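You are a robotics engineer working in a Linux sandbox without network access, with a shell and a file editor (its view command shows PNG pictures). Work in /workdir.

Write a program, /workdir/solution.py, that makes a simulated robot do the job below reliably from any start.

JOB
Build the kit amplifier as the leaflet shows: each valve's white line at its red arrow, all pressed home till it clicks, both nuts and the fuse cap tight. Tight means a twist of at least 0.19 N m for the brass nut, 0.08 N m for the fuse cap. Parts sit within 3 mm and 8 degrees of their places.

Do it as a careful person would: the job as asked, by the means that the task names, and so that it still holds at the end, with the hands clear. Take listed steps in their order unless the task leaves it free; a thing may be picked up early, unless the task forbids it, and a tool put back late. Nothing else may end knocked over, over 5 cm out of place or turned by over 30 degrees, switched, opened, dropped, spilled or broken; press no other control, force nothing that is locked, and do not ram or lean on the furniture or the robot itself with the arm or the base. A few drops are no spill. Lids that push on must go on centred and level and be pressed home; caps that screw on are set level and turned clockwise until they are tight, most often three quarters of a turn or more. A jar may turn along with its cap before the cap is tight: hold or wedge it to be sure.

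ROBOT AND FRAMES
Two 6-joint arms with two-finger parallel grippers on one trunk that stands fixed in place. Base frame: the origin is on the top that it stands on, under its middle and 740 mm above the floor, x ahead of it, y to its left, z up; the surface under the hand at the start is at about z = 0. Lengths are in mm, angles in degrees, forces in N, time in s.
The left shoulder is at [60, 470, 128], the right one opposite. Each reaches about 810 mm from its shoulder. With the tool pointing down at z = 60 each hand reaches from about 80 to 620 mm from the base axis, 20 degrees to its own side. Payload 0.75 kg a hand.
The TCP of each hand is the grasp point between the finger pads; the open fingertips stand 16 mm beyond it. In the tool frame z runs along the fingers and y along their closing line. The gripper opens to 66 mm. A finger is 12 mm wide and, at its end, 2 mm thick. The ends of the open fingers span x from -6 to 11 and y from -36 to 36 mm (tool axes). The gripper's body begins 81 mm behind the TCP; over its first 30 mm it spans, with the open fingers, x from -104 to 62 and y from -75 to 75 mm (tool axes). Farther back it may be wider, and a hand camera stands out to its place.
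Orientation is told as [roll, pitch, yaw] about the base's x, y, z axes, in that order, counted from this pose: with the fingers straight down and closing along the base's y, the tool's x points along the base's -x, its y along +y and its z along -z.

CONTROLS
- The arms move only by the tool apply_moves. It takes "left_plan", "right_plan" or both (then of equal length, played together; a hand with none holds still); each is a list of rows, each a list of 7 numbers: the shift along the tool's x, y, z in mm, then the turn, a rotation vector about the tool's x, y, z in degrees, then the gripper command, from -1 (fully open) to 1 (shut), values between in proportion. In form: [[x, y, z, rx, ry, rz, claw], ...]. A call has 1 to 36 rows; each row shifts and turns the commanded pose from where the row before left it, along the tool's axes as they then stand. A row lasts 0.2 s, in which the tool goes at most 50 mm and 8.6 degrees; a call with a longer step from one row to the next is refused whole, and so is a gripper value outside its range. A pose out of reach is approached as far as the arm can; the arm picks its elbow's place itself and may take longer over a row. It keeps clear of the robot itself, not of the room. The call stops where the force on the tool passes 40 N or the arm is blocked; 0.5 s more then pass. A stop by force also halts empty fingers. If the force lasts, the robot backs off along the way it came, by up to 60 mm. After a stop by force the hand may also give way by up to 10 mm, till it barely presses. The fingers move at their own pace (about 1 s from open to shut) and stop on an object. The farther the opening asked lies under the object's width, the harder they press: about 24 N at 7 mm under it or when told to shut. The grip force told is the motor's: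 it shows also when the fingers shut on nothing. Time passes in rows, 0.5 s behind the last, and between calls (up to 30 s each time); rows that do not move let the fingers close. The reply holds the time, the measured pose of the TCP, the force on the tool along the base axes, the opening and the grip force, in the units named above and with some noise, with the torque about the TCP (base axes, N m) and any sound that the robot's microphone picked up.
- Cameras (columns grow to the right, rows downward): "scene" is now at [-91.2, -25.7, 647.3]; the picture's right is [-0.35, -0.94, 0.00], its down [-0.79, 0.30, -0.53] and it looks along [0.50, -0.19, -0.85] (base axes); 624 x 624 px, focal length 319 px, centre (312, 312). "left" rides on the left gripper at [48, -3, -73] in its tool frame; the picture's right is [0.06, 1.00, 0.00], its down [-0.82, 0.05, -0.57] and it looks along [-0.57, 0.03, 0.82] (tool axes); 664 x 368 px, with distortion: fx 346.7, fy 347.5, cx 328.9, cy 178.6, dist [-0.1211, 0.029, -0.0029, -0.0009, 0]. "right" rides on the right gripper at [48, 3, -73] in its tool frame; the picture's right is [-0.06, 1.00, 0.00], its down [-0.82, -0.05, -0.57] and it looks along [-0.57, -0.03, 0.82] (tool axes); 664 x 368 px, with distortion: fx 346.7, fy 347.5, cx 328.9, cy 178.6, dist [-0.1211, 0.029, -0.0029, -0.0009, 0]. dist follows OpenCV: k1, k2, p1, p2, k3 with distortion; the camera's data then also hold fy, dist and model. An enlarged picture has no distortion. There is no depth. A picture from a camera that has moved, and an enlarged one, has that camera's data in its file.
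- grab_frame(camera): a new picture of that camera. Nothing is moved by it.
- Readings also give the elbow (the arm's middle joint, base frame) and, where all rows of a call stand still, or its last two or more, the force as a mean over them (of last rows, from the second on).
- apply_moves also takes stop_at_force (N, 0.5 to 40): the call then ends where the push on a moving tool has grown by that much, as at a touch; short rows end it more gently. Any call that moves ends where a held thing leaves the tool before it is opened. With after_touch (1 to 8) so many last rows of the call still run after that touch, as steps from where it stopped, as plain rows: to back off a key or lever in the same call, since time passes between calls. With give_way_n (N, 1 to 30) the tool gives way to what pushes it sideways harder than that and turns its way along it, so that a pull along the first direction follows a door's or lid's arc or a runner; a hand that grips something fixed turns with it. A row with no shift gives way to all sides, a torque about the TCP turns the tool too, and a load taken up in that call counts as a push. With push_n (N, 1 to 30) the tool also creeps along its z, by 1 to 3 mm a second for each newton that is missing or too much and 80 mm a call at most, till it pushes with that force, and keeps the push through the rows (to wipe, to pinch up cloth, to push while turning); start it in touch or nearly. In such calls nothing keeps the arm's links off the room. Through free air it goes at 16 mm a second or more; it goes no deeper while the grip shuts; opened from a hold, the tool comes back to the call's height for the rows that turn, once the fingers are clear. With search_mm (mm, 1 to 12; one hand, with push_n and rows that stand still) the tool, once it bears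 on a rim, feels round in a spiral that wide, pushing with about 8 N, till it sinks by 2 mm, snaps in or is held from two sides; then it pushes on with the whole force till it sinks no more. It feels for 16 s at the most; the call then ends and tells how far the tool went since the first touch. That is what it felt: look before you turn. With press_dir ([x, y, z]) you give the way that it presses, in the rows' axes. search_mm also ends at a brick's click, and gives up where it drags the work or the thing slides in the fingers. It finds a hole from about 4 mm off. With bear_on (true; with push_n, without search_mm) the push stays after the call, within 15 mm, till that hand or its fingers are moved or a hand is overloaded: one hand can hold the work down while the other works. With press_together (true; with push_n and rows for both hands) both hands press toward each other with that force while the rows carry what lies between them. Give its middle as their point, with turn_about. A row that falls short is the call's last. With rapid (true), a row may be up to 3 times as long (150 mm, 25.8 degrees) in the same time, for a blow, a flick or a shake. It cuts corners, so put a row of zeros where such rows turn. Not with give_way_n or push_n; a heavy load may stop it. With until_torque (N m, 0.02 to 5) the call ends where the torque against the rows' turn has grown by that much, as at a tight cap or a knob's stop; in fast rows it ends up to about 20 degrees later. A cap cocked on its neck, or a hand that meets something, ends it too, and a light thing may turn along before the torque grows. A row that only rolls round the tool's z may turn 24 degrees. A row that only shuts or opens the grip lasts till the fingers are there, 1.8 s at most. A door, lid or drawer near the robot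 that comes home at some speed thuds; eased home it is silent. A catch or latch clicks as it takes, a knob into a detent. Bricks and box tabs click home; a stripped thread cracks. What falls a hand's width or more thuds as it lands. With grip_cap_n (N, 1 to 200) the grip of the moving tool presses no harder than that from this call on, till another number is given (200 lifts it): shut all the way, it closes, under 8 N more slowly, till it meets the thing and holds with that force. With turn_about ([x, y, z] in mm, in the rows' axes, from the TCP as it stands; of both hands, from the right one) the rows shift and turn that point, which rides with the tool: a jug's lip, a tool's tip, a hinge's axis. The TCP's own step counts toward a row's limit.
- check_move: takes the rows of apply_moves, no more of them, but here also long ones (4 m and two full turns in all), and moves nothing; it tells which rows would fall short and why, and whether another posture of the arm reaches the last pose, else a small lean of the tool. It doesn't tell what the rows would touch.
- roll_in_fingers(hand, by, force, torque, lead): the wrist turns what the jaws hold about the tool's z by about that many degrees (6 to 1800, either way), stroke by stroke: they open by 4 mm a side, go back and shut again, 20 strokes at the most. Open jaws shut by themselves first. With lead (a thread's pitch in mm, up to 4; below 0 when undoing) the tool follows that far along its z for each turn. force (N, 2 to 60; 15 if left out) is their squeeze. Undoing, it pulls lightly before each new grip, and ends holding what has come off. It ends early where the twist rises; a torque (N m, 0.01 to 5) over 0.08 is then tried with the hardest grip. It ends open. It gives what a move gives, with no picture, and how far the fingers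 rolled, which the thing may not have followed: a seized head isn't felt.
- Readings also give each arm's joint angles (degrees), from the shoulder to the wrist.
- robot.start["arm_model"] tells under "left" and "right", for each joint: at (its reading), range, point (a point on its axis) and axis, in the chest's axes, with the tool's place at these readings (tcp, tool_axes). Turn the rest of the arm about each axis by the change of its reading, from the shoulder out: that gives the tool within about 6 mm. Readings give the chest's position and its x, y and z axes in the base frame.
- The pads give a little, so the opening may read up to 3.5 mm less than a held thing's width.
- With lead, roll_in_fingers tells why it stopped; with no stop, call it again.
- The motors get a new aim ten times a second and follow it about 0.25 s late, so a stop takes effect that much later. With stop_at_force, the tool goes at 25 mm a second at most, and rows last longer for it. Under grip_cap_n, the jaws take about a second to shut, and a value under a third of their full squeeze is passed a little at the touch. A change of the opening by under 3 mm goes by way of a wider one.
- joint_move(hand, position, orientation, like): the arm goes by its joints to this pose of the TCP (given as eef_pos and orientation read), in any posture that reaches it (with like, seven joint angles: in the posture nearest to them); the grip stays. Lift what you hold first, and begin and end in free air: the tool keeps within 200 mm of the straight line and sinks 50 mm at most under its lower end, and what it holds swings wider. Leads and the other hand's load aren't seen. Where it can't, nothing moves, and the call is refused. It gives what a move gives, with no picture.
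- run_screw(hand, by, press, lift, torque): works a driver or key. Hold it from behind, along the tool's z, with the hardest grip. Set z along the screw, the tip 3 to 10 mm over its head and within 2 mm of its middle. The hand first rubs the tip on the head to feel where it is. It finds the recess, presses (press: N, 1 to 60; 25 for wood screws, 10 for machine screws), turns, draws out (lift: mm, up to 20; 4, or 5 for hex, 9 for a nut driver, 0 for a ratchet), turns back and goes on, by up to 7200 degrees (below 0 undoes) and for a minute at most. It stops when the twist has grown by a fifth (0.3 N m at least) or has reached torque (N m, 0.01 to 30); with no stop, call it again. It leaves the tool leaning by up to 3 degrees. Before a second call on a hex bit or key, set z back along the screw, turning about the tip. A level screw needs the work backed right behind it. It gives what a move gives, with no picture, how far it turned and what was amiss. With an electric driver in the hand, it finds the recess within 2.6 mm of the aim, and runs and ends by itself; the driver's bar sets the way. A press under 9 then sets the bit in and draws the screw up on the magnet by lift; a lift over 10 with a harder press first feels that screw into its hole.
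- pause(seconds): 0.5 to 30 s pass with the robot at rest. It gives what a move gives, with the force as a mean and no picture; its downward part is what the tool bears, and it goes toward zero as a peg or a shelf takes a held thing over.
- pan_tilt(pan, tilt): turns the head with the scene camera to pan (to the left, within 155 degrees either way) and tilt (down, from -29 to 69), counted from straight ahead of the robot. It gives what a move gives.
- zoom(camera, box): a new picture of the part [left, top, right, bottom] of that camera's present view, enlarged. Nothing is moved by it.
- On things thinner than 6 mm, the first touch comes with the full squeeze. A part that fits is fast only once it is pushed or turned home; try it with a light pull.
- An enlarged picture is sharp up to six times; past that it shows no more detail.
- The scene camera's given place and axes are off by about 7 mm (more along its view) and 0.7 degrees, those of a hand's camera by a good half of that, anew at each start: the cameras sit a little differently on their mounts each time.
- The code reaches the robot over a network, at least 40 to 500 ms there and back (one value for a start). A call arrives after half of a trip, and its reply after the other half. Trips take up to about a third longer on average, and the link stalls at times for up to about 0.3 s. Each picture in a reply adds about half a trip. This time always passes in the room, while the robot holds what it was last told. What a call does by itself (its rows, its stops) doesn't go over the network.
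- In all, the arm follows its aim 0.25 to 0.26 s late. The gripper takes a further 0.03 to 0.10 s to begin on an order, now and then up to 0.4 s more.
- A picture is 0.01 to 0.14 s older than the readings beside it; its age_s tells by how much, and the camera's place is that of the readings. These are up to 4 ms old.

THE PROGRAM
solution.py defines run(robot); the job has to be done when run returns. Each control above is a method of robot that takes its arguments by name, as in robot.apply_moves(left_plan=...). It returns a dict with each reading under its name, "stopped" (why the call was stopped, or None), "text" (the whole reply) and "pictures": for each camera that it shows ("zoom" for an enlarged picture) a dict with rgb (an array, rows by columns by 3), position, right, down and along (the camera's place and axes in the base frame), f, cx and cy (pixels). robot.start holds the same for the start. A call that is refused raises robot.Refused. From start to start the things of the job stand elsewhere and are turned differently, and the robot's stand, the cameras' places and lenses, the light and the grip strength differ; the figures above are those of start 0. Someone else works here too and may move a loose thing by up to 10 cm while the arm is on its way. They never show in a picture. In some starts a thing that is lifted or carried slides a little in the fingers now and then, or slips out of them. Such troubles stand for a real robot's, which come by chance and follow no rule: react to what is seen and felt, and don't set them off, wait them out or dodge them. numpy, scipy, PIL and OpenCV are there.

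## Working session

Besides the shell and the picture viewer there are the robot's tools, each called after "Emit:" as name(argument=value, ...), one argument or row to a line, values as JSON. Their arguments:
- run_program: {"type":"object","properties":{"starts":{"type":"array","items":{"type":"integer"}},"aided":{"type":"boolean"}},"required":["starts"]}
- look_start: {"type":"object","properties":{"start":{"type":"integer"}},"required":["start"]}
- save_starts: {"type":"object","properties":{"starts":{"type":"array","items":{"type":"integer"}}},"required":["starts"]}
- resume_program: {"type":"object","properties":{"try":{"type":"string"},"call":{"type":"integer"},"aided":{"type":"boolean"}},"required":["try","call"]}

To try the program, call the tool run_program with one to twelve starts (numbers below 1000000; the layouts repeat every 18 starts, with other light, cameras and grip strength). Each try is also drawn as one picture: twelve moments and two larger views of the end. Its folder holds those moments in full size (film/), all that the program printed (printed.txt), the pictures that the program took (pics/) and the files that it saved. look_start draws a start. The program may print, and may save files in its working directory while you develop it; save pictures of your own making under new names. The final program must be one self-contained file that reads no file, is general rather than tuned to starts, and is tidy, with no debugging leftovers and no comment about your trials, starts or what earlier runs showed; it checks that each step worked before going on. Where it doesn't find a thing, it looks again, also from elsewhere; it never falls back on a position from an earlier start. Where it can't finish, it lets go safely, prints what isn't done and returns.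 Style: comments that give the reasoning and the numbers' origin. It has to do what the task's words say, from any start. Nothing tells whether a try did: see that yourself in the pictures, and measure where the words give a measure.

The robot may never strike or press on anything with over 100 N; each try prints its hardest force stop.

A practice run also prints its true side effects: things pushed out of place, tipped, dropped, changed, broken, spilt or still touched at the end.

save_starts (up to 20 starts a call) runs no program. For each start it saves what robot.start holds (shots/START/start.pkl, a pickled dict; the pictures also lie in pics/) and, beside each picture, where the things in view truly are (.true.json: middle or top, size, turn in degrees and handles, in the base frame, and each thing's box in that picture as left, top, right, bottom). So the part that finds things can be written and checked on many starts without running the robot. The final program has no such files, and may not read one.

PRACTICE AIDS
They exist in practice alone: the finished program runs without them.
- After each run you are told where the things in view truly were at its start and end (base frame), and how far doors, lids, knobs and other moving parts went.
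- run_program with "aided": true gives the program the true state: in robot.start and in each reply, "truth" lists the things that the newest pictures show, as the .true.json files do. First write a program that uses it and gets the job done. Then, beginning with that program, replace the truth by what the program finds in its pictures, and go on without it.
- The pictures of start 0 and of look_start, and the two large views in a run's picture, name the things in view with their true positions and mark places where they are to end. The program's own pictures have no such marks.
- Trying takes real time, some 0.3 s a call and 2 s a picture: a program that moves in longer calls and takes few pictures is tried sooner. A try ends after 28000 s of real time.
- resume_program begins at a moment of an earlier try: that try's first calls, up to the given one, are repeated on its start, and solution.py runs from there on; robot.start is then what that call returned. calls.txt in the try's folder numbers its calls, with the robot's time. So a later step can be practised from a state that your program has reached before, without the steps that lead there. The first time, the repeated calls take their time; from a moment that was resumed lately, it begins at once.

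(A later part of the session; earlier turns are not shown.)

```bash
cd /workdir; cat src/30_chassis.py src/35_parts.py src/37_furniture.py src/38_finding.py
```

```text
# ---------------------------------------------------------------------------------------------
# The chassis. Its frame lies on the table under its middle, x along it, y toward the back row.
# All sizes of the kit were measured in camera pictures taken from several sides.
# ---------------------------------------------------------------------------------------------

PLATE = 50.0
STUDS = [(-113, 58), (113, 58)]
CAPACITOR_SOCKETS = [(-53, 62), (53, 62)]
RECTIFIER_SOCKET = (0, 56)
POWER_SOCKETS = [(-100, -12), (100, -12)]
SMALL_SOCKETS = [(-35, -8), (35, -8)]
SHAFTS = [(-30, -66), (30, -66)]
LAMP, FUSE_HOLDER = (-115, -68), (115, -68)

# Sockets: place, outer radius, height, radius of the hole, distance of the red arrow's tip.
SOCKETS = ([(at, 14.75, 8.7, 8.4, None) for at in CAPACITOR_SOCKETS]
           + [(at, 17.9, 10.7, 9.5, 21.1) for at in POWER_SOCKETS + [RECTIFIER_SOCKET]]
           + [(at, 11.4, 7.7, 6.0, 14.5) for at in SMALL_SOCKETS])


def flat_marks():
    """Edges of the chassis that look the same from every side."""
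    edges = [arc(*LAMP, 51.5, 9.5, 16), arc(*LAMP, 61, 4.6, 12),
             arc(*FUSE_HOLDER, 68, 6.5, 12), arc(*FUSE_HOLDER, 68, 3.7, 8)]
    edges += [stroke((x + s * 5.2, y - 2.5, 52), (x + s * 5.2, y + 2.5, 52), 3)
              for x, y in SHAFTS for s in (-1, 1)]
    for (x, y), radius, height, hole, arrow in SOCKETS:
        edges.append(arc(x, y, PLATE + height, radius, int(2 * radius)))
        edges.append(arc(x, y, PLATE + height, hole, 14, *((-30, 210) if arrow else (0, 360))))
        if arrow:
            tip, left, right = [(x + dx, y - arrow - dy, PLATE)
                                for dx, dy in ((0, 0), (-3.26, 5.3), (3.26, 5.3))]
            edges += [stroke(tip, left, 3), stroke(left, right, 3), stroke(right, tip, 3)]
    for side in (-1, 1):
        edges += [arc(side * 142.8, y, PLATE + 0.5, 2.1, 6) for y in (-88.4, 14.9, 88.4)]
        edges += [stroke((side * 149.8, -90, PLATE), (side * 149.8, 90, PLATE), 16),
                  stroke((-145, side * 94.6, PLATE), (145, side * 94.6, PLATE), 24)]
    return np.vstack(edges)


FLAT_MARKS = flat_marks()


def chassis_outline(eye):
    """The bare chassis's edges as seen from a point in its own frame."""
    edges = [FLAT_MARKS]
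    for at, radius in [s[:2] for s in SOCKETS] + [(FUSE_HOLDER, 10.3)]:
        facing = heading(eye[:2] - at)
        edges.append(arc(*at, PLATE, radius, 10, facing - 60, facing + 60))
    for at in STUDS:
        across = 2.93 * unit(np.cross(eye - (*at, 0), EZ))
        edges += [stroke((*at, PLATE + 5) + s * across, (*at, 90) + s * across, 8) for s in (-1, 1)]
    return np.vstack(edges)


def chassis_candidates(view):
    """Rough poses of the chassis, the likeliest first, by matching a sketch of its top."""
    step = 2.5
    x, y = np.meshgrid(np.arange(-100, 650, step), np.arange(-560, 460, step))
    pixels = view.project(np.stack([x, y, 0 * x + PLATE + 8], -1))
    top = view.sample(pixels, cv2.GaussianBlur(view.tone, (0, 0), 0.4 * step * view.scale(300 * EX)))
    # The blue channel sets the grey plate off against the wood; fine detail counts most.
    top = top[..., 2] - 0.7 * cv2.GaussianBlur(top[..., 2], (0, 0), 6)
    side = 2 * int(185 / step) + 1
    sketch = np.zeros((side, side), np.float32)

    def spot(at):
        return tuple(int(round(16 * (v / step + side // 2))) for v in at)

    cv2.rectangle(sketch, spot((-150, -95)), spot((150, 95)), 0.5, -1, shift=4)
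    for at, radius, _, hole, arrow in SOCKETS:
        shade = 0.0 if not arrow else 0.35 if at == RECTIFIER_SOCKET else 1.0
        cv2.circle(sketch, spot(at), int(16 * radius / step), shade, -1, shift=4)
        cv2.circle(sketch, spot(at), int(16 * hole / step), -0.2, -1, shift=4)
    cv2.circle(sketch, spot(FUSE_HOLDER), int(16 * 10 / step), -0.2, -1, shift=4)
    sketch = cv2.GaussianBlur(sketch, (0, 0), 0.8)
    sketch -= 0.7 * cv2.GaussianBlur(sketch, (0, 0), 6)
    found = []
    for yaw in range(0, 360, 3):
        turned = cv2.warpAffine(sketch, cv2.getRotationMatrix2D((side // 2,) * 2, -yaw, 1),
                                (side, side))
        _, score, _, (i, j) = cv2.minMaxLoc(cv2.matchTemplate(top, turned, cv2.TM_CCORR))
        middle = j + side // 2, i + side // 2
        found.append((score, shift(x[middle], y[middle]) @ turn(2, yaw)))
    return [pose for _, pose in sorted(found, key=lambda entry: -entry[0])[:4]]


# ---------------------------------------------------------------------------------------------
# The parts. Each is round about its z axis, which runs from its foot to its top. A valve's white
# line faces its -y and a knob's pointer its +y, so that when seated they have the chassis's axes.
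# ---------------------------------------------------------------------------------------------

class Kind:
    """What a kind of part looks like.

    profile: (radius, height) from the foot up. rings: the circles that show as edges.
    opaque: drums (radius, foot, top) that hide what is behind them.
    paints: bands (radius, height, radius, height) with their colour.
    dome: the profile of the mirror inside a valve's top.
    """

    def __init__(self, name, count, profile, rings, opaque, paints, dome=()):
        self.name, self.count, self.paints = name, count, paints
        self.profile = np.array(profile, float)
        self.radius, self.height = self.profile.max(0)
        self.middle, self.outlines = self.height / 2 * EZ, {}
        spacing = np.clip(self.height / 30, 1.5, 2.5)
        self.opaque = [Solid(shift(z=foot + 0.2), top - foot - 0.4, r - 0.4)
                       for r, foot, top in opaque]
        self.rings = np.vstack([arc(0, 0, z, r, int(6.3 * r / spacing) + 2) for r, z in rings])
        sides, bends = [], []
        for line in filter(len, (profile, dome)):
            line = np.array([(0, line[0][1]), *line, (0, line[-1][1])], float)
            ways = unit(np.diff(line, axis=0))
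            sides += [stroke((*a, 0), (*b, 0), int(length(b - a) / spacing + 0.7))[:, [0, 1, 3, 4]]
                      for a, b in zip(line, line[1:]) if b[1] > a[1]]
            for (r, z), below, above in zip(line[1:], ways, ways[1:]):
                if (r, z) not in rings and below[0] * above[1] > below[1] * above[0]:
                    rows = arc(0, 0, z, r, int(6.3 * r / spacing) + 2)
                    normals = [way[1] * unit(rows[:, :3] * (1, 1, 0)) - way[0] * EZ
                               for way in (below, above)]
                    bends.append(np.hstack([rows, *normals]))
        self.sides, self.bends = np.vstack(sides), np.vstack(bends + [np.zeros((0, 12))])
        self.points = np.vstack([arc(0, 0, z, np.interp(z, *self.profile.T[::-1]), 12)[:, :3]
                                 for z in np.linspace(0, self.height, int(self.height / 7) + 2)])

    def outline(self, eye):
        """The edges seen from a point in the part's frame. Those from 2 degrees and a tenth of
        the distance away are as good, and the part is round, so each is worked out only once."""
        way = eye - self.middle
        key = round(heading((length(way[:2]), way[2])) / 2), round(10 * np.log(length(way)))
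        if key not in self.outlines:
            self.outlines[key] = self.edges_from(
                self.middle + put(turn(1, -2 * key[0]), np.exp(key[1] / 10) * EX))
        return moved(turn(2, heading(way)), self.outlines[key])

    def edges_from(self, eye):
        sight = eye - self.bends[:, :3]
        grazed = (sight * self.bends[:, 6:9]).sum(1) * (sight * self.bends[:, 9:]).sum(1) < 0
        edges = [self.rings, self.bends[grazed, :6]]
        # A side is seen edge-on where its normal stands square to the line of sight.
        r, z, outward, upward = self.sides.T
        cosine = (r + outward / upward * (eye[2] - z)) / max(length(eye[:2]), 1e-6)
        for sign in (-1, 1):
            a = np.arctan2(eye[1], eye[0]) + sign * np.arccos(np.clip(cosine, -1, 1))
            c, s = np.cos(a), np.sin(a)
            edges.append(np.stack([r * c, r * s, z, outward * c, outward * s, upward], 1)
                         [abs(cosine) < 0.97])
        edges = np.vstack(edges)
        # Foreshortened edges keep a fitting share of their samples, spread by the golden ratio.
        share = length(np.cross(edges[:, 3:], unit(eye - edges[:, :3])))
        return unhidden(edges[np.arange(len(edges)) * 0.618 % 1 < share], eye, self.opaque)

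    def solid(self, pose):
        return Solid(pose, self.height, self.radius)

    def painted(self, eye):
        """For each paint, points of it that face the eye."""
        for (r0, z0, r1, z1), colour in self.paints:
            points = np.vstack([arc(0, 0, z0 + k * (z1 - z0), r0 + k * (r1 - r0), 24)[:, :3]
                                for k in (0.2, 0.5, 0.8)])
            normals = unit(points * (1, 1, 0)) * (z1 - z0) - EZ * (r1 - r0)
            facing = (unit(normals) * unit(eye - points)).sum(1) > 0.2
            yield unhidden(points[facing], eye, self.opaque), colour


# A colour is a range of log(red / green), log(blue / green) and log(brightness), wide enough for
# sun and shade and for the cameras' colour casts.
DARK = (-0.35, 0.4), (-0.5, 0.3), (0, 4.2)
SLATE = (-0.2, 0.1), (-0.1, 0.18), (3.2, 4.8)
CHROME = (-0.2, 0.08), (-0.12, 0.12), (3.8, 5.4)
WHITE = (-0.18, 0.16), (-0.18, 0.12), (4.3, 6)
CREAM = (-0.13, 0.12), (-0.24, 0.02), (4.85, 6)
GOLD = (-0.05, 0.33), (-1.15, -0.6), (3.8, 5.6)
COPPER = (0.45, 0.8), (-1.25, -0.45), (3.4, 4.8)
RED = (0.8, 2), (-0.55, 0.3), (2.8, 4.8)
BLUE = (-0.8, 0.1), (0.25, 0.8), (3.3, 4.6)
WOOD = (0.05, 0.32), (-0.5, -0.1), (4, 5.4)
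PLAIN = SLATE, CREAM, GOLD, BLUE

TRANSFORMER = Kind("transformer", 2, [(27.5, 0), (27.5, 41.5), (25.5, 44)],
                   [(27.5, 0), (27.5, 7.8), (27.5, 14), (26.5, 43), (3.3, 44)], [(27.5, 0, 42)],
                   [((27.5, 16, 27.5, 40), DARK), ((24, 44, 6, 44), SLATE)])
NUT = Kind("brass nut", 2, [(7.8, 0), (7.8, 4), (12.5, 4), (12.5, 13)],
           [(12.5, 4), (12.5, 13), (3, 13)], [(12.5, 4, 13)], [((11.5, 13, 4, 13), GOLD), ((8.5, 4, 11.5, 4), GOLD)])
CAPACITOR = Kind("capacitor", 2, [(8, 0), (8, 8), (14, 8), (14, 58)],
                 [(14, 8), (14, 13.2), (14, 16.4), (14, 58), (11.5, 58)], [(14, 8, 58)],
                 [((14, 20, 14, 55), BLUE), ((10, 58, 1, 58), WHITE)])
RECTIFIER = Kind("rectifier valve", 1,
                 [(9.3, 0), (9.3, 10), (16, 10), (16, 28.5), (13.5, 28.5), (18.3, 63), (13, 82),
                  (12.7, 94), (10, 98), (3, 102)],
                 [(16, 10), (16, 28.5), (11.6, 38), (11.6, 81.5), (11, 92.5)],
                 [(16, 10, 28.5), (6, 38, 81), (11.6, 81, 82), (11, 92.5, 95.5), (8, 95, 98)],
                 [((16, 12, 16, 27), RED), ((6.5, 42, 6.5, 75), DARK), ((10, 95, 3, 99), CHROME)],
                 [(11, 92.5), (9.8, 96), (3.5, 99)])
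POWER_VALVE = Kind("power valve", 2,
                   [(9.3, 0), (9.3, 10), (16, 10), (16, 28.3), (14.6, 28.3), (14.6, 83), (12.5, 90),
                    (4, 95)],
                   [(16, 10), (16, 28.3), (11.9, 37), (11.9, 76.3), (11.2, 85.5)],
                   [(16, 10, 28.3), (6, 37, 76), (11.9, 75.8, 76.8), (11.2, 85.5, 88), (8, 88, 91)],
                   [((16, 12, 16, 27), DARK), ((6.5, 42, 6.5, 72), DARK), ((10, 88.5, 3, 92), CHROME)],
                   [(11.2, 85.5), (9, 89.5), (3, 92)])
SMALL_VALVE = Kind("small valve", 2,
                   [(5.6, 0), (5.6, 7), (10.3, 7), (10.4, 49), (7.5, 54.5), (2, 57)],
                   [(10.3, 7), (10.2, 12), (8.4, 18), (8.4, 44.7), (8.2, 46.8)],
                   [(10.2, 7, 12), (4.5, 18, 44), (8.4, 44.2, 45.2), (8.2, 46.8, 50), (6, 50, 52.5)],
                   [((10.2, 7.5, 10.2, 11.5), DARK), ((5, 21, 5, 42), DARK), ((8, 50, 2, 54), CHROME)],
                   [(8.2, 46.8), (7.4, 50.5), (2, 53.7)])
SHIELD = Kind("valve shield", 2, [(14.1, 0), (14.1, 48)],
              [(14.1, 0), (14.1, 10.5), (14.1, 37.7), (14.1, 48), (12, 48)], [(14.1, 0, 48)],
              [((14.1, 12, 14.1, 36), COPPER), ((14, 48, 12, 48), COPPER)])
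FUSE = Kind("fuse", 1, [(3.1, 0), (3.1, 32)], [(3.1, 26.3), (3.1, 32), (3.1, 5.5), (3.1, 0)], [(3.1, 0, 32)],
            [((3, 15, 3, 26), WHITE)])
FUSE_CAP = Kind("fuse cap", 1, [(11, 0), (11, 30)], [(11, 0), (11, 30)], [(11, 0, 30)],
                [((11, 3, 11, 27), DARK), ((10, 30, 1, 30), SLATE)])
JEWEL = Kind("lamp lens", 1, [(9, 0), (9, 11), (4, 17)], [(9, 0), (9, 11)], [(9, 0, 11), (6, 11, 14)],
             [((8.5, 11.5, 4, 17), RED), ((9, 1, 9, 10), RED)])
KNOB = Kind("pointer knob", 2, [(14, 0), (13.3, 16.5), (11.5, 18.7)], [(14, 0), (12.5, 17.7)],
            [(13.4, 0, 17)], [((11, 18.7, 2, 18.7), CREAM), ((14, 1, 13.4, 16), WHITE)])
KINDS = [TRANSFORMER, NUT, CAPACITOR, RECTIFIER, SMALL_VALVE, SHIELD, POWER_VALVE, FUSE, FUSE_CAP,
         JEWEL, KNOB]


# ---------------------------------------------------------------------------------------------
# What else stands on the table
# ---------------------------------------------------------------------------------------------

def rectangle(x0, x1, y0, y1, z, spacing):
    marks = [(x0, y0, z), (x1, y0, z), (x1, y1, z), (x0, y1, z), (x0, y0, z)]
    return np.vstack([stroke(a, b, int(length(np.subtract(a, b)) / spacing))
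                      for a, b in zip(marks, marks[1:])])


class Rack:
    """A wooden block with a row of holes: (y, radius, the height of a part's foot in it, kinds)."""

    HEIGHT = 16.0

    def __init__(self, half, holes):
        self.half, self.holes, self.middle = half, holes, self.HEIGHT * EZ
        self.edges = np.vstack([rectangle(-20, 20, -half, half, self.HEIGHT, 4)]
                               + [arc(0, y, self.HEIGHT, r, int(2 * r)) for y, r, _, _ in holes])

    def outline(self, eye):
        return self.edges

    def painted(self, eye):
        return [(stroke((x, -self.half, self.HEIGHT), (x, self.half, self.HEIGHT), 20)[:, :3], WOOD)
                for x in (-17, 17)]

    def solid(self, pose):
        return Solid(pose, self.HEIGHT, half=(20, self.half))


class Leaflet:
    """An A3 board with three printed rows that leans back by 30 degrees from its lower edge."""

    BOARD = shift(z=4) @ turn(1, 30)
    middle = put(BOARD, 100 * EZ)
    edges = moved(BOARD @ turn(1, -90), np.vstack(
        [rectangle(0, 298, -210, 210, 0, 6), rectangle(8, 266, -202, 202, 0, 12)]
        + [stroke((x, -200, 0), (x, 200, 0), 25) for x in (92, 179)]))

    def outline(self, eye):
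        return self.edges

    def painted(self, eye):
        margins = [((0, y, 10), (0, y, 290)) for y in (-206, 206)] + [((0, -200, 4), (0, -50, 4)),
                   ((0, 50, 4), (0, 200, 4)), ((0, -200, 285), (0, -120, 285))]
        return [(put(self.BOARD, stroke(*ends, 20)[:, :3]), WHITE) for ends in margins]

    def solid(self, pose):
        return Solid(pose @ self.BOARD @ shift(x=4), 300, half=(5, 211))


RACKS = [Rack(90, [(y, 14, 6, (RECTIFIER, POWER_VALVE)) for y in (-66, 0, 66)]),
         Rack(90, [(-66, 4, 4, (FUSE,))] + [(y, 9.4, 9, (SMALL_VALVE,)) for y in (0, 66)]),
         Rack(57, [(y, 9, 8, (CAPACITOR,)) for y in (-33, 33)])]
LEAFLET = Leaflet()


# ---------------------------------------------------------------------------------------------
# Finding things in a picture
# ---------------------------------------------------------------------------------------------

def seen_outline(shape, solids=()):
    """A shape's outline as Fit asks for it, less what the solids hide."""
    def outline(view, pose):
        rows = shape.outline(put(inverse(pose), view.eye))
        shown = unhidden(np.column_stack([put(pose, rows[:, :3]), rows]), view.eye, solids)
        return shown[:, 3:]
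    return outline


def table_spots(view, zone, spacing, height=0.0):
    """Points of a grid over a zone (x, x, y, y) whose surroundings the view shows."""
    x, y = np.meshgrid(*[np.arange(low + spacing / 2, high + spacing / 2, spacing)
                         for low, high in (zone[:2], zone[2:])])
    spots = np.stack([x.ravel(), y.ravel(), 0 * x.ravel() + height], 1)
    around = spots[:, None] + arc(0, 0, 0, 0.4 * spacing, 6)[:, :3]
    return spots[view.shows(view.project(around)).any(1)]


def matches(edges, shape, attitudes, zone, spacing, least):
    """Poses of a shape that score at least so much, the best first.

    An attitude is a pose but for its place on the table. Perspective changes the outline little
    within a cell of the grid, so there it is only slid about.
    """
    view, found = edges.view, []
    cells = table_spots(view, zone, spacing, put(attitudes[0], shape.middle)[2])
    cells = [cell for cell in cells if edges.busy(cell, 0.6 * spacing + shape.middle[2])]
    for attitude in attitudes:
        middle = put(attitude, shape.middle)
        for cell in cells:
            spot = np.array([*cell[:2], middle[2]])
            pose = shift(*(spot - middle)) @ attitude
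            outline = shape.outline(put(inverse(pose), view.eye))
            score, offset = edges.best(moved(pose, outline[::len(outline) // 150 + 1]), 0.62 * spacing * view.scale(spot))
            if score > least:
                there = view.on_level(view.project(spot) + offset, middle[2])
                found.append((score, shift(*(there - spot)) @ pose))
    return [pose for _, pose in sorted(found, key=lambda entry: -entry[0])]


def distinct(poses, shape, count, apart, turned=180):
    """The first so many poses, less each that is much like one before it."""
    kept, middles, axes = [], np.zeros((0, 3)), np.zeros((0, 3))
    for pose in poses:
        middle = put(pose, shape.middle)
        alike = (length(middles - middle) < apart) & (axes @ pose[:3, 2] >= np.cos(np.radians(turned)))
        if len(kept) < count and not alike.any():
            kept.append(pose)
            middles, axes = np.vstack([middles, middle]), np.vstack([axes, pose[:3, 2]])
    return kept


def likeness(views, shape, pose, solids=()):
    """How well the views show a shape at a pose: 0.5 to 0.9 if it is there, else under 0.45.

    That is its edges' mean score, less up to 0.4 for wrong colours. A glimpse counts less.
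    """
    scores, misses = [], [0.0]
    for view in views:
        scores.append(agreement(view, moved(pose, seen_outline(shape, solids)(view, pose))))
        for points, colour in shape.painted(put(inverse(pose), view.eye)):
            pixels = view.project(unhidden(put(pose, points), view.eye, solids))
            pixels = pixels[view.shows(pixels)]
            if len(pixels) > 3:
                red, green, blue = np.log(view.sample(pixels, view.rgb) + 6.0).T
                tints = np.stack([red - green, blue - green, (red + green + blue) / 3], 1)
                off = abs(tints - np.clip(tints, *np.transpose(colour))) @ (1.5, 1.5, 0.4)
                misses.append(np.median(off))
                if colour in PLAIN:
                    misses.append(max(np.median(view.sample(pixels, view.slopes)) - 3, 0) / 15)
    scores = np.concatenate(scores)
    whole = len(shape.outline(put(inverse(pose), views[0].eye)))
    return scores.sum() / max(len(scores), 0.4 * whole, 25) - min(sum(misses), 0.4)


def find_furniture(views, shape, yaws, zone, others):
    """The pose of a large thing that stands flat, not where the others do; None if there is none."""
    def best(guesses):
        poses = [Fit(views, seen_outline(shape), guess, (8, 8, 0.01, 0.01, 0.01, 5), (8, 5, 3, 2)).pose
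                 for guess in guesses]
        return max(((likeness(views, shape, pose), pose) for pose in poses), key=lambda entry: entry[0])

    edges = EdgeMap(views[0].without(others), max(3 * views[0].scale(300 * EX), 1.5))
    spacing = 100 - 0.5 * shape.middle[2]  # A tall thing's outline changes sooner with its place.
    guesses = matches(edges, shape, [turn(2, yaw) for yaw in yaws], zone, spacing, 0.03)[:20]
    if guesses:
        # Lines that run side by side can hold a fit in the wrong place, so it is shaken once.
        pose = best(guesses)[1]
        score, pose = best([pose @ shift(x) @ turn(2, yaw) for x in (-6, 0, 6) for yaw in (-3, 0, 3)])
        if score > 0.55:
            return pose
    return None


def rested(kind, pose, eye, supports):
    """One picture tells distance poorly: slides a pose along the line of sight till it rests."""
    sight = unit(put(pose, kind.middle) - eye)
    poses = [shift(*(far * sight)) @ pose for far in np.arange(-30, 30, 0.5)]
    touching = clearances(supports, poses, kind.points) < 0
    return poses[touching.argmax()] if touching.any() else pose


def tipped(kind):
    """Attitudes of a part that has fallen: flat, propped on something, or on its head."""
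    attitudes = [turn(2, yaw) @ turn(1, tilt) for tilt in ((90, 65) if kind.height > 50 else (90,))
                 for yaw in np.arange(0, 360, 10 if kind.height > 30 else 20)]
    attitudes += [turn(1, 180)] * int(kind.profile[-1, 0] > 8)
    return [lifted(pose, -put(pose, kind.points)[:, 2].min()) for pose in attitudes]


class Part:
    """A part and where it is."""

    def __init__(self, kind, pose, score=0.0):
        self.kind, self.pose, self.score = kind, pose, score

    @property
    def centre(self):
        return put(self.pose, self.kind.middle)

    @property
    def solid(self):
        return self.kind.solid(self.pose)

    def overlaps(self, other):
        return any(b.solid.gap(put(a.pose, a.kind.points * (0.5, 0.5, 1)))[12:-12].min() < -1
                   for a, b in ((self, other), (other, self)))


STANDING, FALLEN = (4, 4, 0.01, 0.01, 0.01, 0.01), (6, 6, 6, 8, 8, 0.01)


def find_parts(view, wanted, zone, supports, racks, known):
    """The parts that a view shows in a zone, no more of a kind than wanted says.

    supports are the solids of the furniture, racks the racks with their poses, and known the
    parts that are accounted for. What stands clearly is taken first; the kinds that are still
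    missing then are sought in every attitude, among the edges that nothing explains.
    """
    def sightings(kind, poses, spread):
        for pose in poses:
            hiding = [solid for solid in supports + [part.solid for part in known + found]
                      if angle(solid.centred[:3, 3] - view.eye, pose[:3, 3] - view.eye) < 35]
            pose = Fit([view], seen_outline(kind, hiding), pose, spread, reaches).pose
            if spread is FALLEN:
                pose = rested(kind, pose, view.eye, supports)
            part = Part(kind, pose, likeness([view], kind, pose, hiding))
            if pose[2, 3] > 3 and spread is STANDING or clearances(supports, [pose], kind.points) > -3:
                yield part

    def take(parts, least):
        for part in sorted(parts, key=lambda part: -part.score):
            if (part.score > least and part.kind in missing()
                    and not any(part.overlaps(other) for other in known + found)):
                found.append(part)

    def missing():
        return [kind for kind in wanted if sum(part.kind is kind for part in found) < wanted[kind]]

    def standing(kind):
        poses = distinct(matches(edges, kind, [np.eye(4)], zone, spacing, 0.12), kind, 10, 3)
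        return poses + [pose @ shift(0, y, z) for rack, pose in racks
                        for y, _, z, kinds in rack.holes if kind in kinds]

    ground = view.on_level(view.centre, 0)
    scale, spacing = view.scale(ground), min(length(ground - view.eye) / 14, 45)
    found, reaches = [], np.maximum(scale / 1.7, 1) * np.array([4, 3, 2, 2])
    view = view.without(supports[len(racks):])
    edges = EdgeMap(view, 1.1 * scale)
    take([part for kind in missing() for part in sightings(kind, standing(kind), STANDING)], 0.6)
    if missing():
        edges = EdgeMap(view.without([part.solid for part in known + found]), 2.2 * scale)
        parts = []
        for kind in missing():
            poses = distinct(matches(edges, kind, tipped(kind), zone, 2 * spacing, 0.05), kind, 25, 6, 8)
            parts += [*sightings(kind, poses, FALLEN), *sightings(kind, standing(kind), STANDING)]
        take(parts, 0.42)
        view.rest = parts
    return found
```

```bash
cd /workdir; cat src/40_arm.py src/50_room.py
```

```text
# ---------------------------------------------------------------------------------------------
# The arms. Links and ranges are those of robot.start["arm_model"]; both arms are counted with
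# the right arm's signs, and the joint that has no range is left out.
# ---------------------------------------------------------------------------------------------

UPPER_ARM, UPPER_ARM_BEND = np.hypot(60, 300), np.degrees(np.arctan2(60, 300))
FOREARM, WRIST_TO_TCP, OPENING = 300.0, 199.7, 66.0
TOOL_DOWN = turn(1, 180)
# Kept a few degrees inside the true ranges, and clear of the straight elbow and wrist.
JOINT_LOW = np.array([-165, -95, 24, -150, 12, -170])
JOINT_HIGH = np.array([165, 66, 168, 150, 123, 170])


def links(shoulder, q):
    """Frames at the six joints (the axes are z, y, y, z, y, z) and at the TCP."""
    waist = shift(*shoulder) @ turn(2, q[0])
    upper = waist @ turn(1, q[1])
    elbow = upper @ shift(60, 0, 300) @ turn(1, q[2])
    forearm = elbow @ turn(2, q[3])
    wrist = forearm @ shift(z=FOREARM) @ turn(1, q[4])
    hand = wrist @ turn(2, q[5])
    return waist, upper, elbow, forearm, wrist, hand, hand @ shift(z=WRIST_TO_TCP)


def joints(shoulder, tool):
    """Joint angles for a tool pose, elbow up; None where it is too far off."""
    wrist = put(tool, -WRIST_TO_TCP * EZ) - shoulder
    far = length(wrist)
    if not 30 < far < UPPER_ARM + FOREARM:
        return None
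    bend = np.arccos((far ** 2 - UPPER_ARM ** 2 - FOREARM ** 2) / (2 * UPPER_ARM * FOREARM))
    lift = np.arctan2(FOREARM * np.sin(bend), UPPER_ARM + FOREARM * np.cos(bend))
    q0 = heading(wrist)
    q1 = np.degrees(np.arctan2(length(wrist[:2]), wrist[2]) - lift) - UPPER_ARM_BEND
    q2 = np.degrees(bend) + UPPER_ARM_BEND
    m = turn(1, -q1 - q2) @ turn(2, -q0) @ tool
    return np.array([q0, q1, q2, heading(m[:2, 2]), heading((m[2, 2], length(m[:2, 2]))),
                     heading((-m[2, 0], m[2, 1]))])


def slack(q):
    """How far each joint hangs from its command, and how far its friction lets it trail.

    Both follow the levers of the links' weights; the factors are fitted to steps in free air.
    """
    a = np.radians([q[1] + UPPER_ARM_BEND, q[1] + q[2], q[3], q[4]])
    (upper, fore, roll, pitch), c = np.sin(a), np.cos(a)
    hand = fore * c[3] + c[1] * pitch * c[2]
    sag = (0, 1.1 * upper + 0.6 * fore + 0.1 * hand, 0.55 * fore + 0.1 * hand,
           -0.55 * fore * pitch * roll, 0.35 * (c[1] * pitch + fore * c[3] * c[2]), 0)
    band = 0.25, max(0.48 * (upper + fore + 0.67 * hand) - 0.05, 0.15), 0.45, 0.15, 0.1, 0.22
    return np.array(sag), np.array(band)


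class Calibration:
    """A Kalman filter for all that the readings get wrong.

    For each arm: six joint offsets, its camera's seat (a twist) and the give of its three
    pitch joints under their own weight. Then the scene camera's seat and the chassis's pose.
    Every picture of the chassis ties them together.
    """

    ARM = {"left": slice(0, 15), "right": slice(15, 30)}
    SEAT = {"left": slice(6, 12), "right": slice(21, 27), "scene": slice(30, 36)}
    CHASSIS = slice(36, 42)

    def __init__(self):
        arm = [1.5, 1.5, 1.5, 2.5, 2.5, 2.5] + [3] * 3 + [0.4] * 3 + [0.4] * 3
        self.x = np.zeros(42)
        self.covariance = np.diag(np.array(arm * 2 + [6, 6, 9] + [0.6] * 3 + [1] * 6) ** 2)
        self.anchor = np.eye(4)
        self.arms = {}

    def free_chassis(self, rough):
        """Forgets where the chassis was; it still stands flat on the table."""
        self.anchor = rough
        self.x[self.CHASSIS] = 0
        self.covariance[self.CHASSIS] = self.covariance[:, self.CHASSIS] = 0
        self.covariance[self.CHASSIS, self.CHASSIS] = np.diag(
            np.array([20, 20, 0.5, 0.03, 0.03, 4]) ** 2)

    def chassis(self, x=None):
        return self.anchor @ twist((self.x if x is None else x)[self.CHASSIS])

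    def offsets(self, name, q, x=None):
        """True minus read joint angles. The give follows the lever of the links beyond."""
        own = (self.x if x is None else x)[self.ARM[name]]
        upper, fore, hand = np.sin(np.radians(np.cumsum(q[[1, 2, 4]]) + (UPPER_ARM_BEND, 0, 0)))
        return own[:6] + (0, own[12] * (upper + 0.6 * fore + 0.2 * hand),
                          own[13] * (fore + 0.3 * hand), 0, own[14] * hand, 0)

    def camera(self, view, x=None):
        x = self.x if x is None else x
        seat = twist(x[self.SEAT[view.camera]])
        if view.camera == "scene":
            return view.stated @ seat
        arm = self.arms[view.camera]
        q = view.joints + self.offsets(arm.name, view.joints, x)
        return links(arm.shoulder, q)[-1] @ arm.mount @ seat

    def apparent(self, view):
        """How the chassis's apparent pose in a view depends on the state, and its covariance."""
        back = inverse(self.chassis()) @ self.camera(view)
        _, slopes = derivative(
            lambda x: untwist(back @ inverse(self.camera(view, x)) @ self.chassis(x)), self.x)
        # What no constant explains, about the camera: 0.25 mm and 0.05 degrees a picture.
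        _, loose = derivative(lambda x: untwist(back @ twist(x) @ inverse(back)), np.zeros(6))
        noise = loose @ np.diag(np.array([0.25] * 3 + [0.05] * 3) ** 2) @ loose.T
        return slopes, noise, slopes @ self.covariance @ slopes.T + noise

    def learn(self, view, fit, slopes, noise):
        """Takes in a fit that was made with the expectation from apparent() as its prior."""
        expected = slopes @ self.covariance @ slopes.T + noise
        gain = self.covariance @ slopes.T @ np.linalg.inv(expected)
        seen, before = inverse(view.pose) @ fit.pose, self.x
        for _ in range(3):
            miss = untwist(inverse(self.chassis()) @ self.camera(view) @ seen)
            self.x = before + gain @ (miss + slopes @ (self.x - before))
        self.covariance = self.covariance - gain @ (expected - fit.covariance) @ gain.T
        if view.camera != "scene":
            # Load and posture change the offsets a little, so the filter never quite freezes.
            first = self.ARM[view.camera].start
            self.covariance[range(first, first + 6), range(first, first + 6)] += 0.02 ** 2
        view.pose = self.chassis() @ inverse(seen)


def hand_pieces(width):
    """The gripper's convex pieces, the fingers first: rectangles (x, x, y, y, z) in the tool frame."""
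    fingers = [[(-6, 7, s * width / 2, s * (width / 2 + 2.5), 16.5),
                (-27, 31, s * (width / 2 + 2), s * (width / 2 + 21), -45),
                (-23, 23, s * (width / 2 + 3), s * (width / 2 + 24), -75)] for s in (-1, 1)]
    body = [(-26, 26, -76, 76, -75, -102), (26, 60, -13, 13, -68, -110),
            (-112, 30, -28, 28, -97, -140), (-36, 36, -36, 36, -140, -235)]
    return [np.array(piece, float) for piece in
            fingers + [[box[:5], box[:4] + box[5:]] for box in body]]


def corners(piece):
    return piece[:, [[0, 2, 4], [0, 3, 4], [1, 3, 4], [1, 2, 4]]].reshape(-1, 3)


def hand_points(width):
    """Points all over the gripper's surface, densest on the fingers."""
    points = []
    for number, piece in enumerate(hand_pieces(width)):
        step = 6 if number < 2 else 14
        for a, b in zip(piece, piece[1:]):
            for share in np.linspace(0, 1, int(abs(b[4] - a[4]) / step) + 2):
                x0, x1, y0, y1, z = a + share * (b - a)
                x, y = np.meshgrid(np.linspace(x0, x1, int(abs(x1 - x0) / step) + 2),
                                   np.linspace(y0, y1, int(abs(y1 - y0) / step) + 2))
                outer = (x == x0) | (x == x1) | (y == y0) | (y == y1) | (share == 0)
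                points.append(np.stack([x, y, 0 * x + z], -1)[outer])
    return np.vstack(points)


class Arm:
    """One arm, moved by true poses of its TCP."""

    def __init__(self, robot, name, calibration):
        self.robot, self.name, self.calibration = robot, name, calibration
        calibration.arms[name] = self
        model = robot.start["arm_model"][name]
        self.shoulder = np.add(robot.start["chest position"], model["point"][1])
        self.signs = np.array([model["axis"][0][2], 1, 1] * 2)[[0, 1, 2, 3, 4, 3]]
        self.read(robot.start)
        self.mount = inverse(self.stated) @ stated_pose(robot.start["pictures"][name])
        self.command = self.stated
        self.synced = False
        self.extra, self.doubt = np.zeros((6, 2)), np.tile(np.diag([0.3, 0.1]) ** 2, (6, 1, 1))
        self.claw = -1.0

    def read(self, reply):
        self.reply = reply
        axes = Rotation.from_euler("xyz", reply[self.name + "_orientation"], degrees=True)
        self.stated = frame(axes.as_matrix(), reply[self.name + "_eef_pos"]) @ TOOL_DOWN
        self.q = self.joints_at(self.stated)
        self.width = reply[self.name + "_width"]
        return reply

    def joints_at(self, stated):
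        """The joint readings are rounded to 0.1 degree, the pose is finer: use that if it can."""
        told = np.delete(self.reply[self.name + "_joint angles"], 2) * self.signs
        q = joints(self.shoulder, stated)
        return told if q is None or q[2] < 20 else told + wrap(q - told)

    def pose_at(self, q):
        return links(self.shoulder, q + self.calibration.offsets(self.name, q))[-1]

    @property
    def pose(self):
        return self.pose_at(self.q)

    def solve(self, pose):
        """Joint readings that give a true pose; None out of reach."""
        q = joints(self.shoulder, pose)
        if q is not None:
            q = q - self.calibration.offsets(self.name, q - self.calibration.offsets(self.name, q))
            if (q > JOINT_LOW).all() and (q < JOINT_HIGH).all():
                return q
        return None

    def reach(self, pose):
        q = self.solve(pose)
        if q is None:
            raise Trouble("out of reach")
        return q

    def play(self, commands, **options):
        """Plays commanded joint angles, a row for each, split up where a row would be too long."""
        rows = []
        for q in commands:
            goal = links(self.shoulder, q)[-1]
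            whole = untwist(inverse(self.command) @ goal)
            count = int(max(length(whole[:3]) / 48, length(whole[3:]) / 8.4)) + 1
            for left in range(count, 0, -1):
                step = untwist(inverse(self.command) @ goal) / left
                self.command = self.command @ twist(step)
                rows.append([*map(float, step), float(self.claw)])
        for first in range(0, len(rows), 36):
            reply = self.send(rows[first:first + 36], **options)
            if reply["stopped"]:
                break
        return reply

    def send(self, rows, **options):
        reply = self.read(self.robot.apply_moves(**{self.name + "_plan": rows}, **options))
        if reply["stopped"] or "out of reach" in reply["text"] or "push_n" in options:
            # After a stop or a guided move the robot's command is only roughly known.
            self.command, self.synced = self.stated, False
        return reply

    def sync(self):
        """joint_move takes an absolute pose, which makes the command known again. For free air."""
        if self.synced:
            return
        goal = links(self.shoulder, self.resting(self.q))[-1]
        turns = Rotation.from_matrix((goal @ TOOL_DOWN)[:3, :3]).as_euler("xyz", degrees=True)
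        try:
            self.read(self.robot.joint_move(
                hand=self.name, position=goal[:3, 3].tolist(), orientation=turns.tolist(),
                like=self.reply[self.name + "_joint angles"]))
            self.command, self.synced = goal, True
        except self.robot.Refused:
            pass

    def resting(self, q):
        """The command under which the joints stay at q."""
        return q - slack(q)[0] - self.extra[:, 0]

    def follow(self, path, touching=False, **options):
        """Runs along joint angles, each command just far enough ahead to make its joint slide.

        The lead is taken back at the end, or the joints would creep on.
        """
        steps = np.diff([self.q, *path], axis=0)
        ways = np.tanh(steps / 0.06)
        commands = [self.resting(q) + (slack(q)[1] - self.extra[:, 1]) * way
                    for q, way in zip(path, ways)]
        reply = self.play(commands + [commands[-1], self.resting(path[-1])], **options)
        if not (touching or reply["stopped"] or "out of reach" in reply["text"]):
            self.learn(self.q - path[-1], ways[-1], abs(steps).sum())
        return reply

    def learn(self, miss, way, travelled):
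        """A Kalman filter for each joint: how much more it hangs and how much less it trails than
        slack() says. A joint lands within about 0.12 degree; its sag drifts as the arm travels."""
        self.doubt[:, 0, 0] += min(0.001 * travelled, 0.05)
        self.doubt[:, 1, 1] += 0.0005
        slopes = np.stack([np.ones(6), way], 1) * (abs(way) > 0.8)[:, None]
        both = (self.doubt @ slopes[..., None])[..., 0]
        gain = both / ((both * slopes).sum(1) + 0.12 ** 2)[:, None]
        self.extra = np.clip(self.extra + gain * miss[:, None], (-3, -0.4), (3, 0.2))
        self.doubt -= gain[:, :, None] * both[:, None]

    def settle(self, goal, within=0.8, point=(0, 0, 0)):
        """Nudges the joints till a point of the tool frame is so near to where the goal puts it.

        Errors in height count half. The wrist joints jump by 0.3 degree when they break free, so
        they are left alone once the tool points right to 0.8 degree.
        """
        for nudges in range(7):
            miss = put(goal, point) - put(self.pose, point)
            askew = length(untwist(inverse(goal) @ self.pose)[3:]) > 0.8
            if nudges == 6 or not askew and length(miss * (1, 1, 0.5)) < within:
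                return length(miss * (1, 1, 0.5))
            if askew:
                self.follow([self.reach(goal)])
            else:
                _, slopes = derivative(
                    lambda q: put(self.pose_at(np.r_[q, self.q[3:]]), point), self.q[:3])
                self.follow([self.q + np.r_[np.linalg.solve(slopes, miss), 0, 0, 0]])

    def sweep(self, *stops):
        """Joint angles from here through the stops, one set for each row, slower at the end."""
        path, q = [], self.q
        for stop in stops:
            marks = [self.pose_at(q + (stop - q) * k / 4) for k in range(5)]
            steps = np.array([untwist(inverse(a) @ b) for a, b in zip(marks, marks[1:])])
            count = int(4 * max(length(steps[:, :3]).max() / 40, length(steps[:, 3:]).max() / 7.5)) + 1
            path += [q + (stop - q) * (k + 1) / count for k in range(count)]
            q = stop
        before = path[-2] if len(path) > 1 else self.q
        return np.array(path[:-1] + [before + 0.7 * (q - before), q])

    def set_opening(self, width):
        self.claw = float(np.clip(1 - 2 * width / OPENING, -1, 1))


# ---------------------------------------------------------------------------------------------
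# Keeping clear of things
# ---------------------------------------------------------------------------------------------

AMPLE = 20.0


def clearances(solids, poses, points):
    """For each pose, how near its points come to the table or a solid (AMPLE at the most)."""
    poses = np.asarray(poses)
    placed = points @ poses[:, :3, :3].transpose(0, 2, 1) + poses[:, None, :3, 3]
    least = np.minimum(placed[..., 2].min(1), AMPLE)
    owner, placed = np.repeat(np.arange(len(poses)), len(points)), placed.reshape(-1, 3)
    low, high = placed.min(0) - AMPLE, placed.max(0) + AMPLE
    for solid in solids:
        if (solid.low < high).all() and (solid.high > low).all():
            near = np.flatnonzero(placed[:, 2] < solid.high[2] + AMPLE)
            for axis in range(2):
                along = placed[near, axis]
                near = near[(along > solid.low[axis] - AMPLE) & (along < solid.high[axis] + AMPLE)]
            np.minimum.at(least, owner[near], solid.gap(placed[near]))
    return least


def route(arm, goal, solids, points, wanted=12.0):
    """Joint angles to pass on the way to a tool pose: up, across and down, as low as is clear.

    Near its ends the way need be no clearer than the ends themselves.
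    """
    def overhead(pose, level):
        """Straight up as far as the arm reaches, then inward to the level."""
        stops, inward = [], unit((arm.shoulder - pose[:3, 3]) * (1, 1, 0))
        while pose[2, 3] < level - 1:
            pose = lifted(pose, min(25, level - pose[2, 3]))
            for _ in range(25):
                q = arm.solve(pose)
                if q is not None:
                    stops.append(q)
                    break
                pose = shift(*(4 * inward)) @ pose
        return stops

    def shortfall(stops):
        poses = [start]
        for a, b in zip([arm.q] + stops, stops):
            count = int(abs(b - a) @ (0.6, 0.6, 0.5, 0.3, 0.3, 0.12)) + 1
            poses += [arm.pose_at(a + (b - a) * (k + 1) / count) for k in range(count)]
        gaps = clearances(solids, poses, points)
        away = np.array([[length(p[:3, 3] - end[:3, 3]) for end in (start, goal)] for p in poses])
        needed = np.minimum((gaps[[0, -1]] - 1 + 0.05 * away).min(1), wanted)
        return (needed - gaps).max()

    start, end = arm.pose, arm.solve(goal)
    if end is None:
        raise Trouble("out of reach")
    options = []
    for tucked in (False, True):
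        for level in (0, 110, 150, 190, 230, 270, 310):
            ups, downs = overhead(start, level), overhead(goal, level)[::-1] + [end]
            middle = []
            if tucked:
                # The arm folds before it swings round, which keeps it off the far things.
                folded = np.array([0, -15, 110, 0, 85, 0])
                middle = [folded + q * (1, 0, 0, 0, 0, 1) for q in ([arm.q, *ups][-1], downs[0])]
            options.append((shortfall(ups + middle + downs), ups + middle + downs))
            if options[-1][0] <= 0:
                return options[-1][1]
    missing, stops = min(options, key=lambda option: option[0])
    if missing > wanted - 4:
        raise Trouble("no clear way")
    return stops
```

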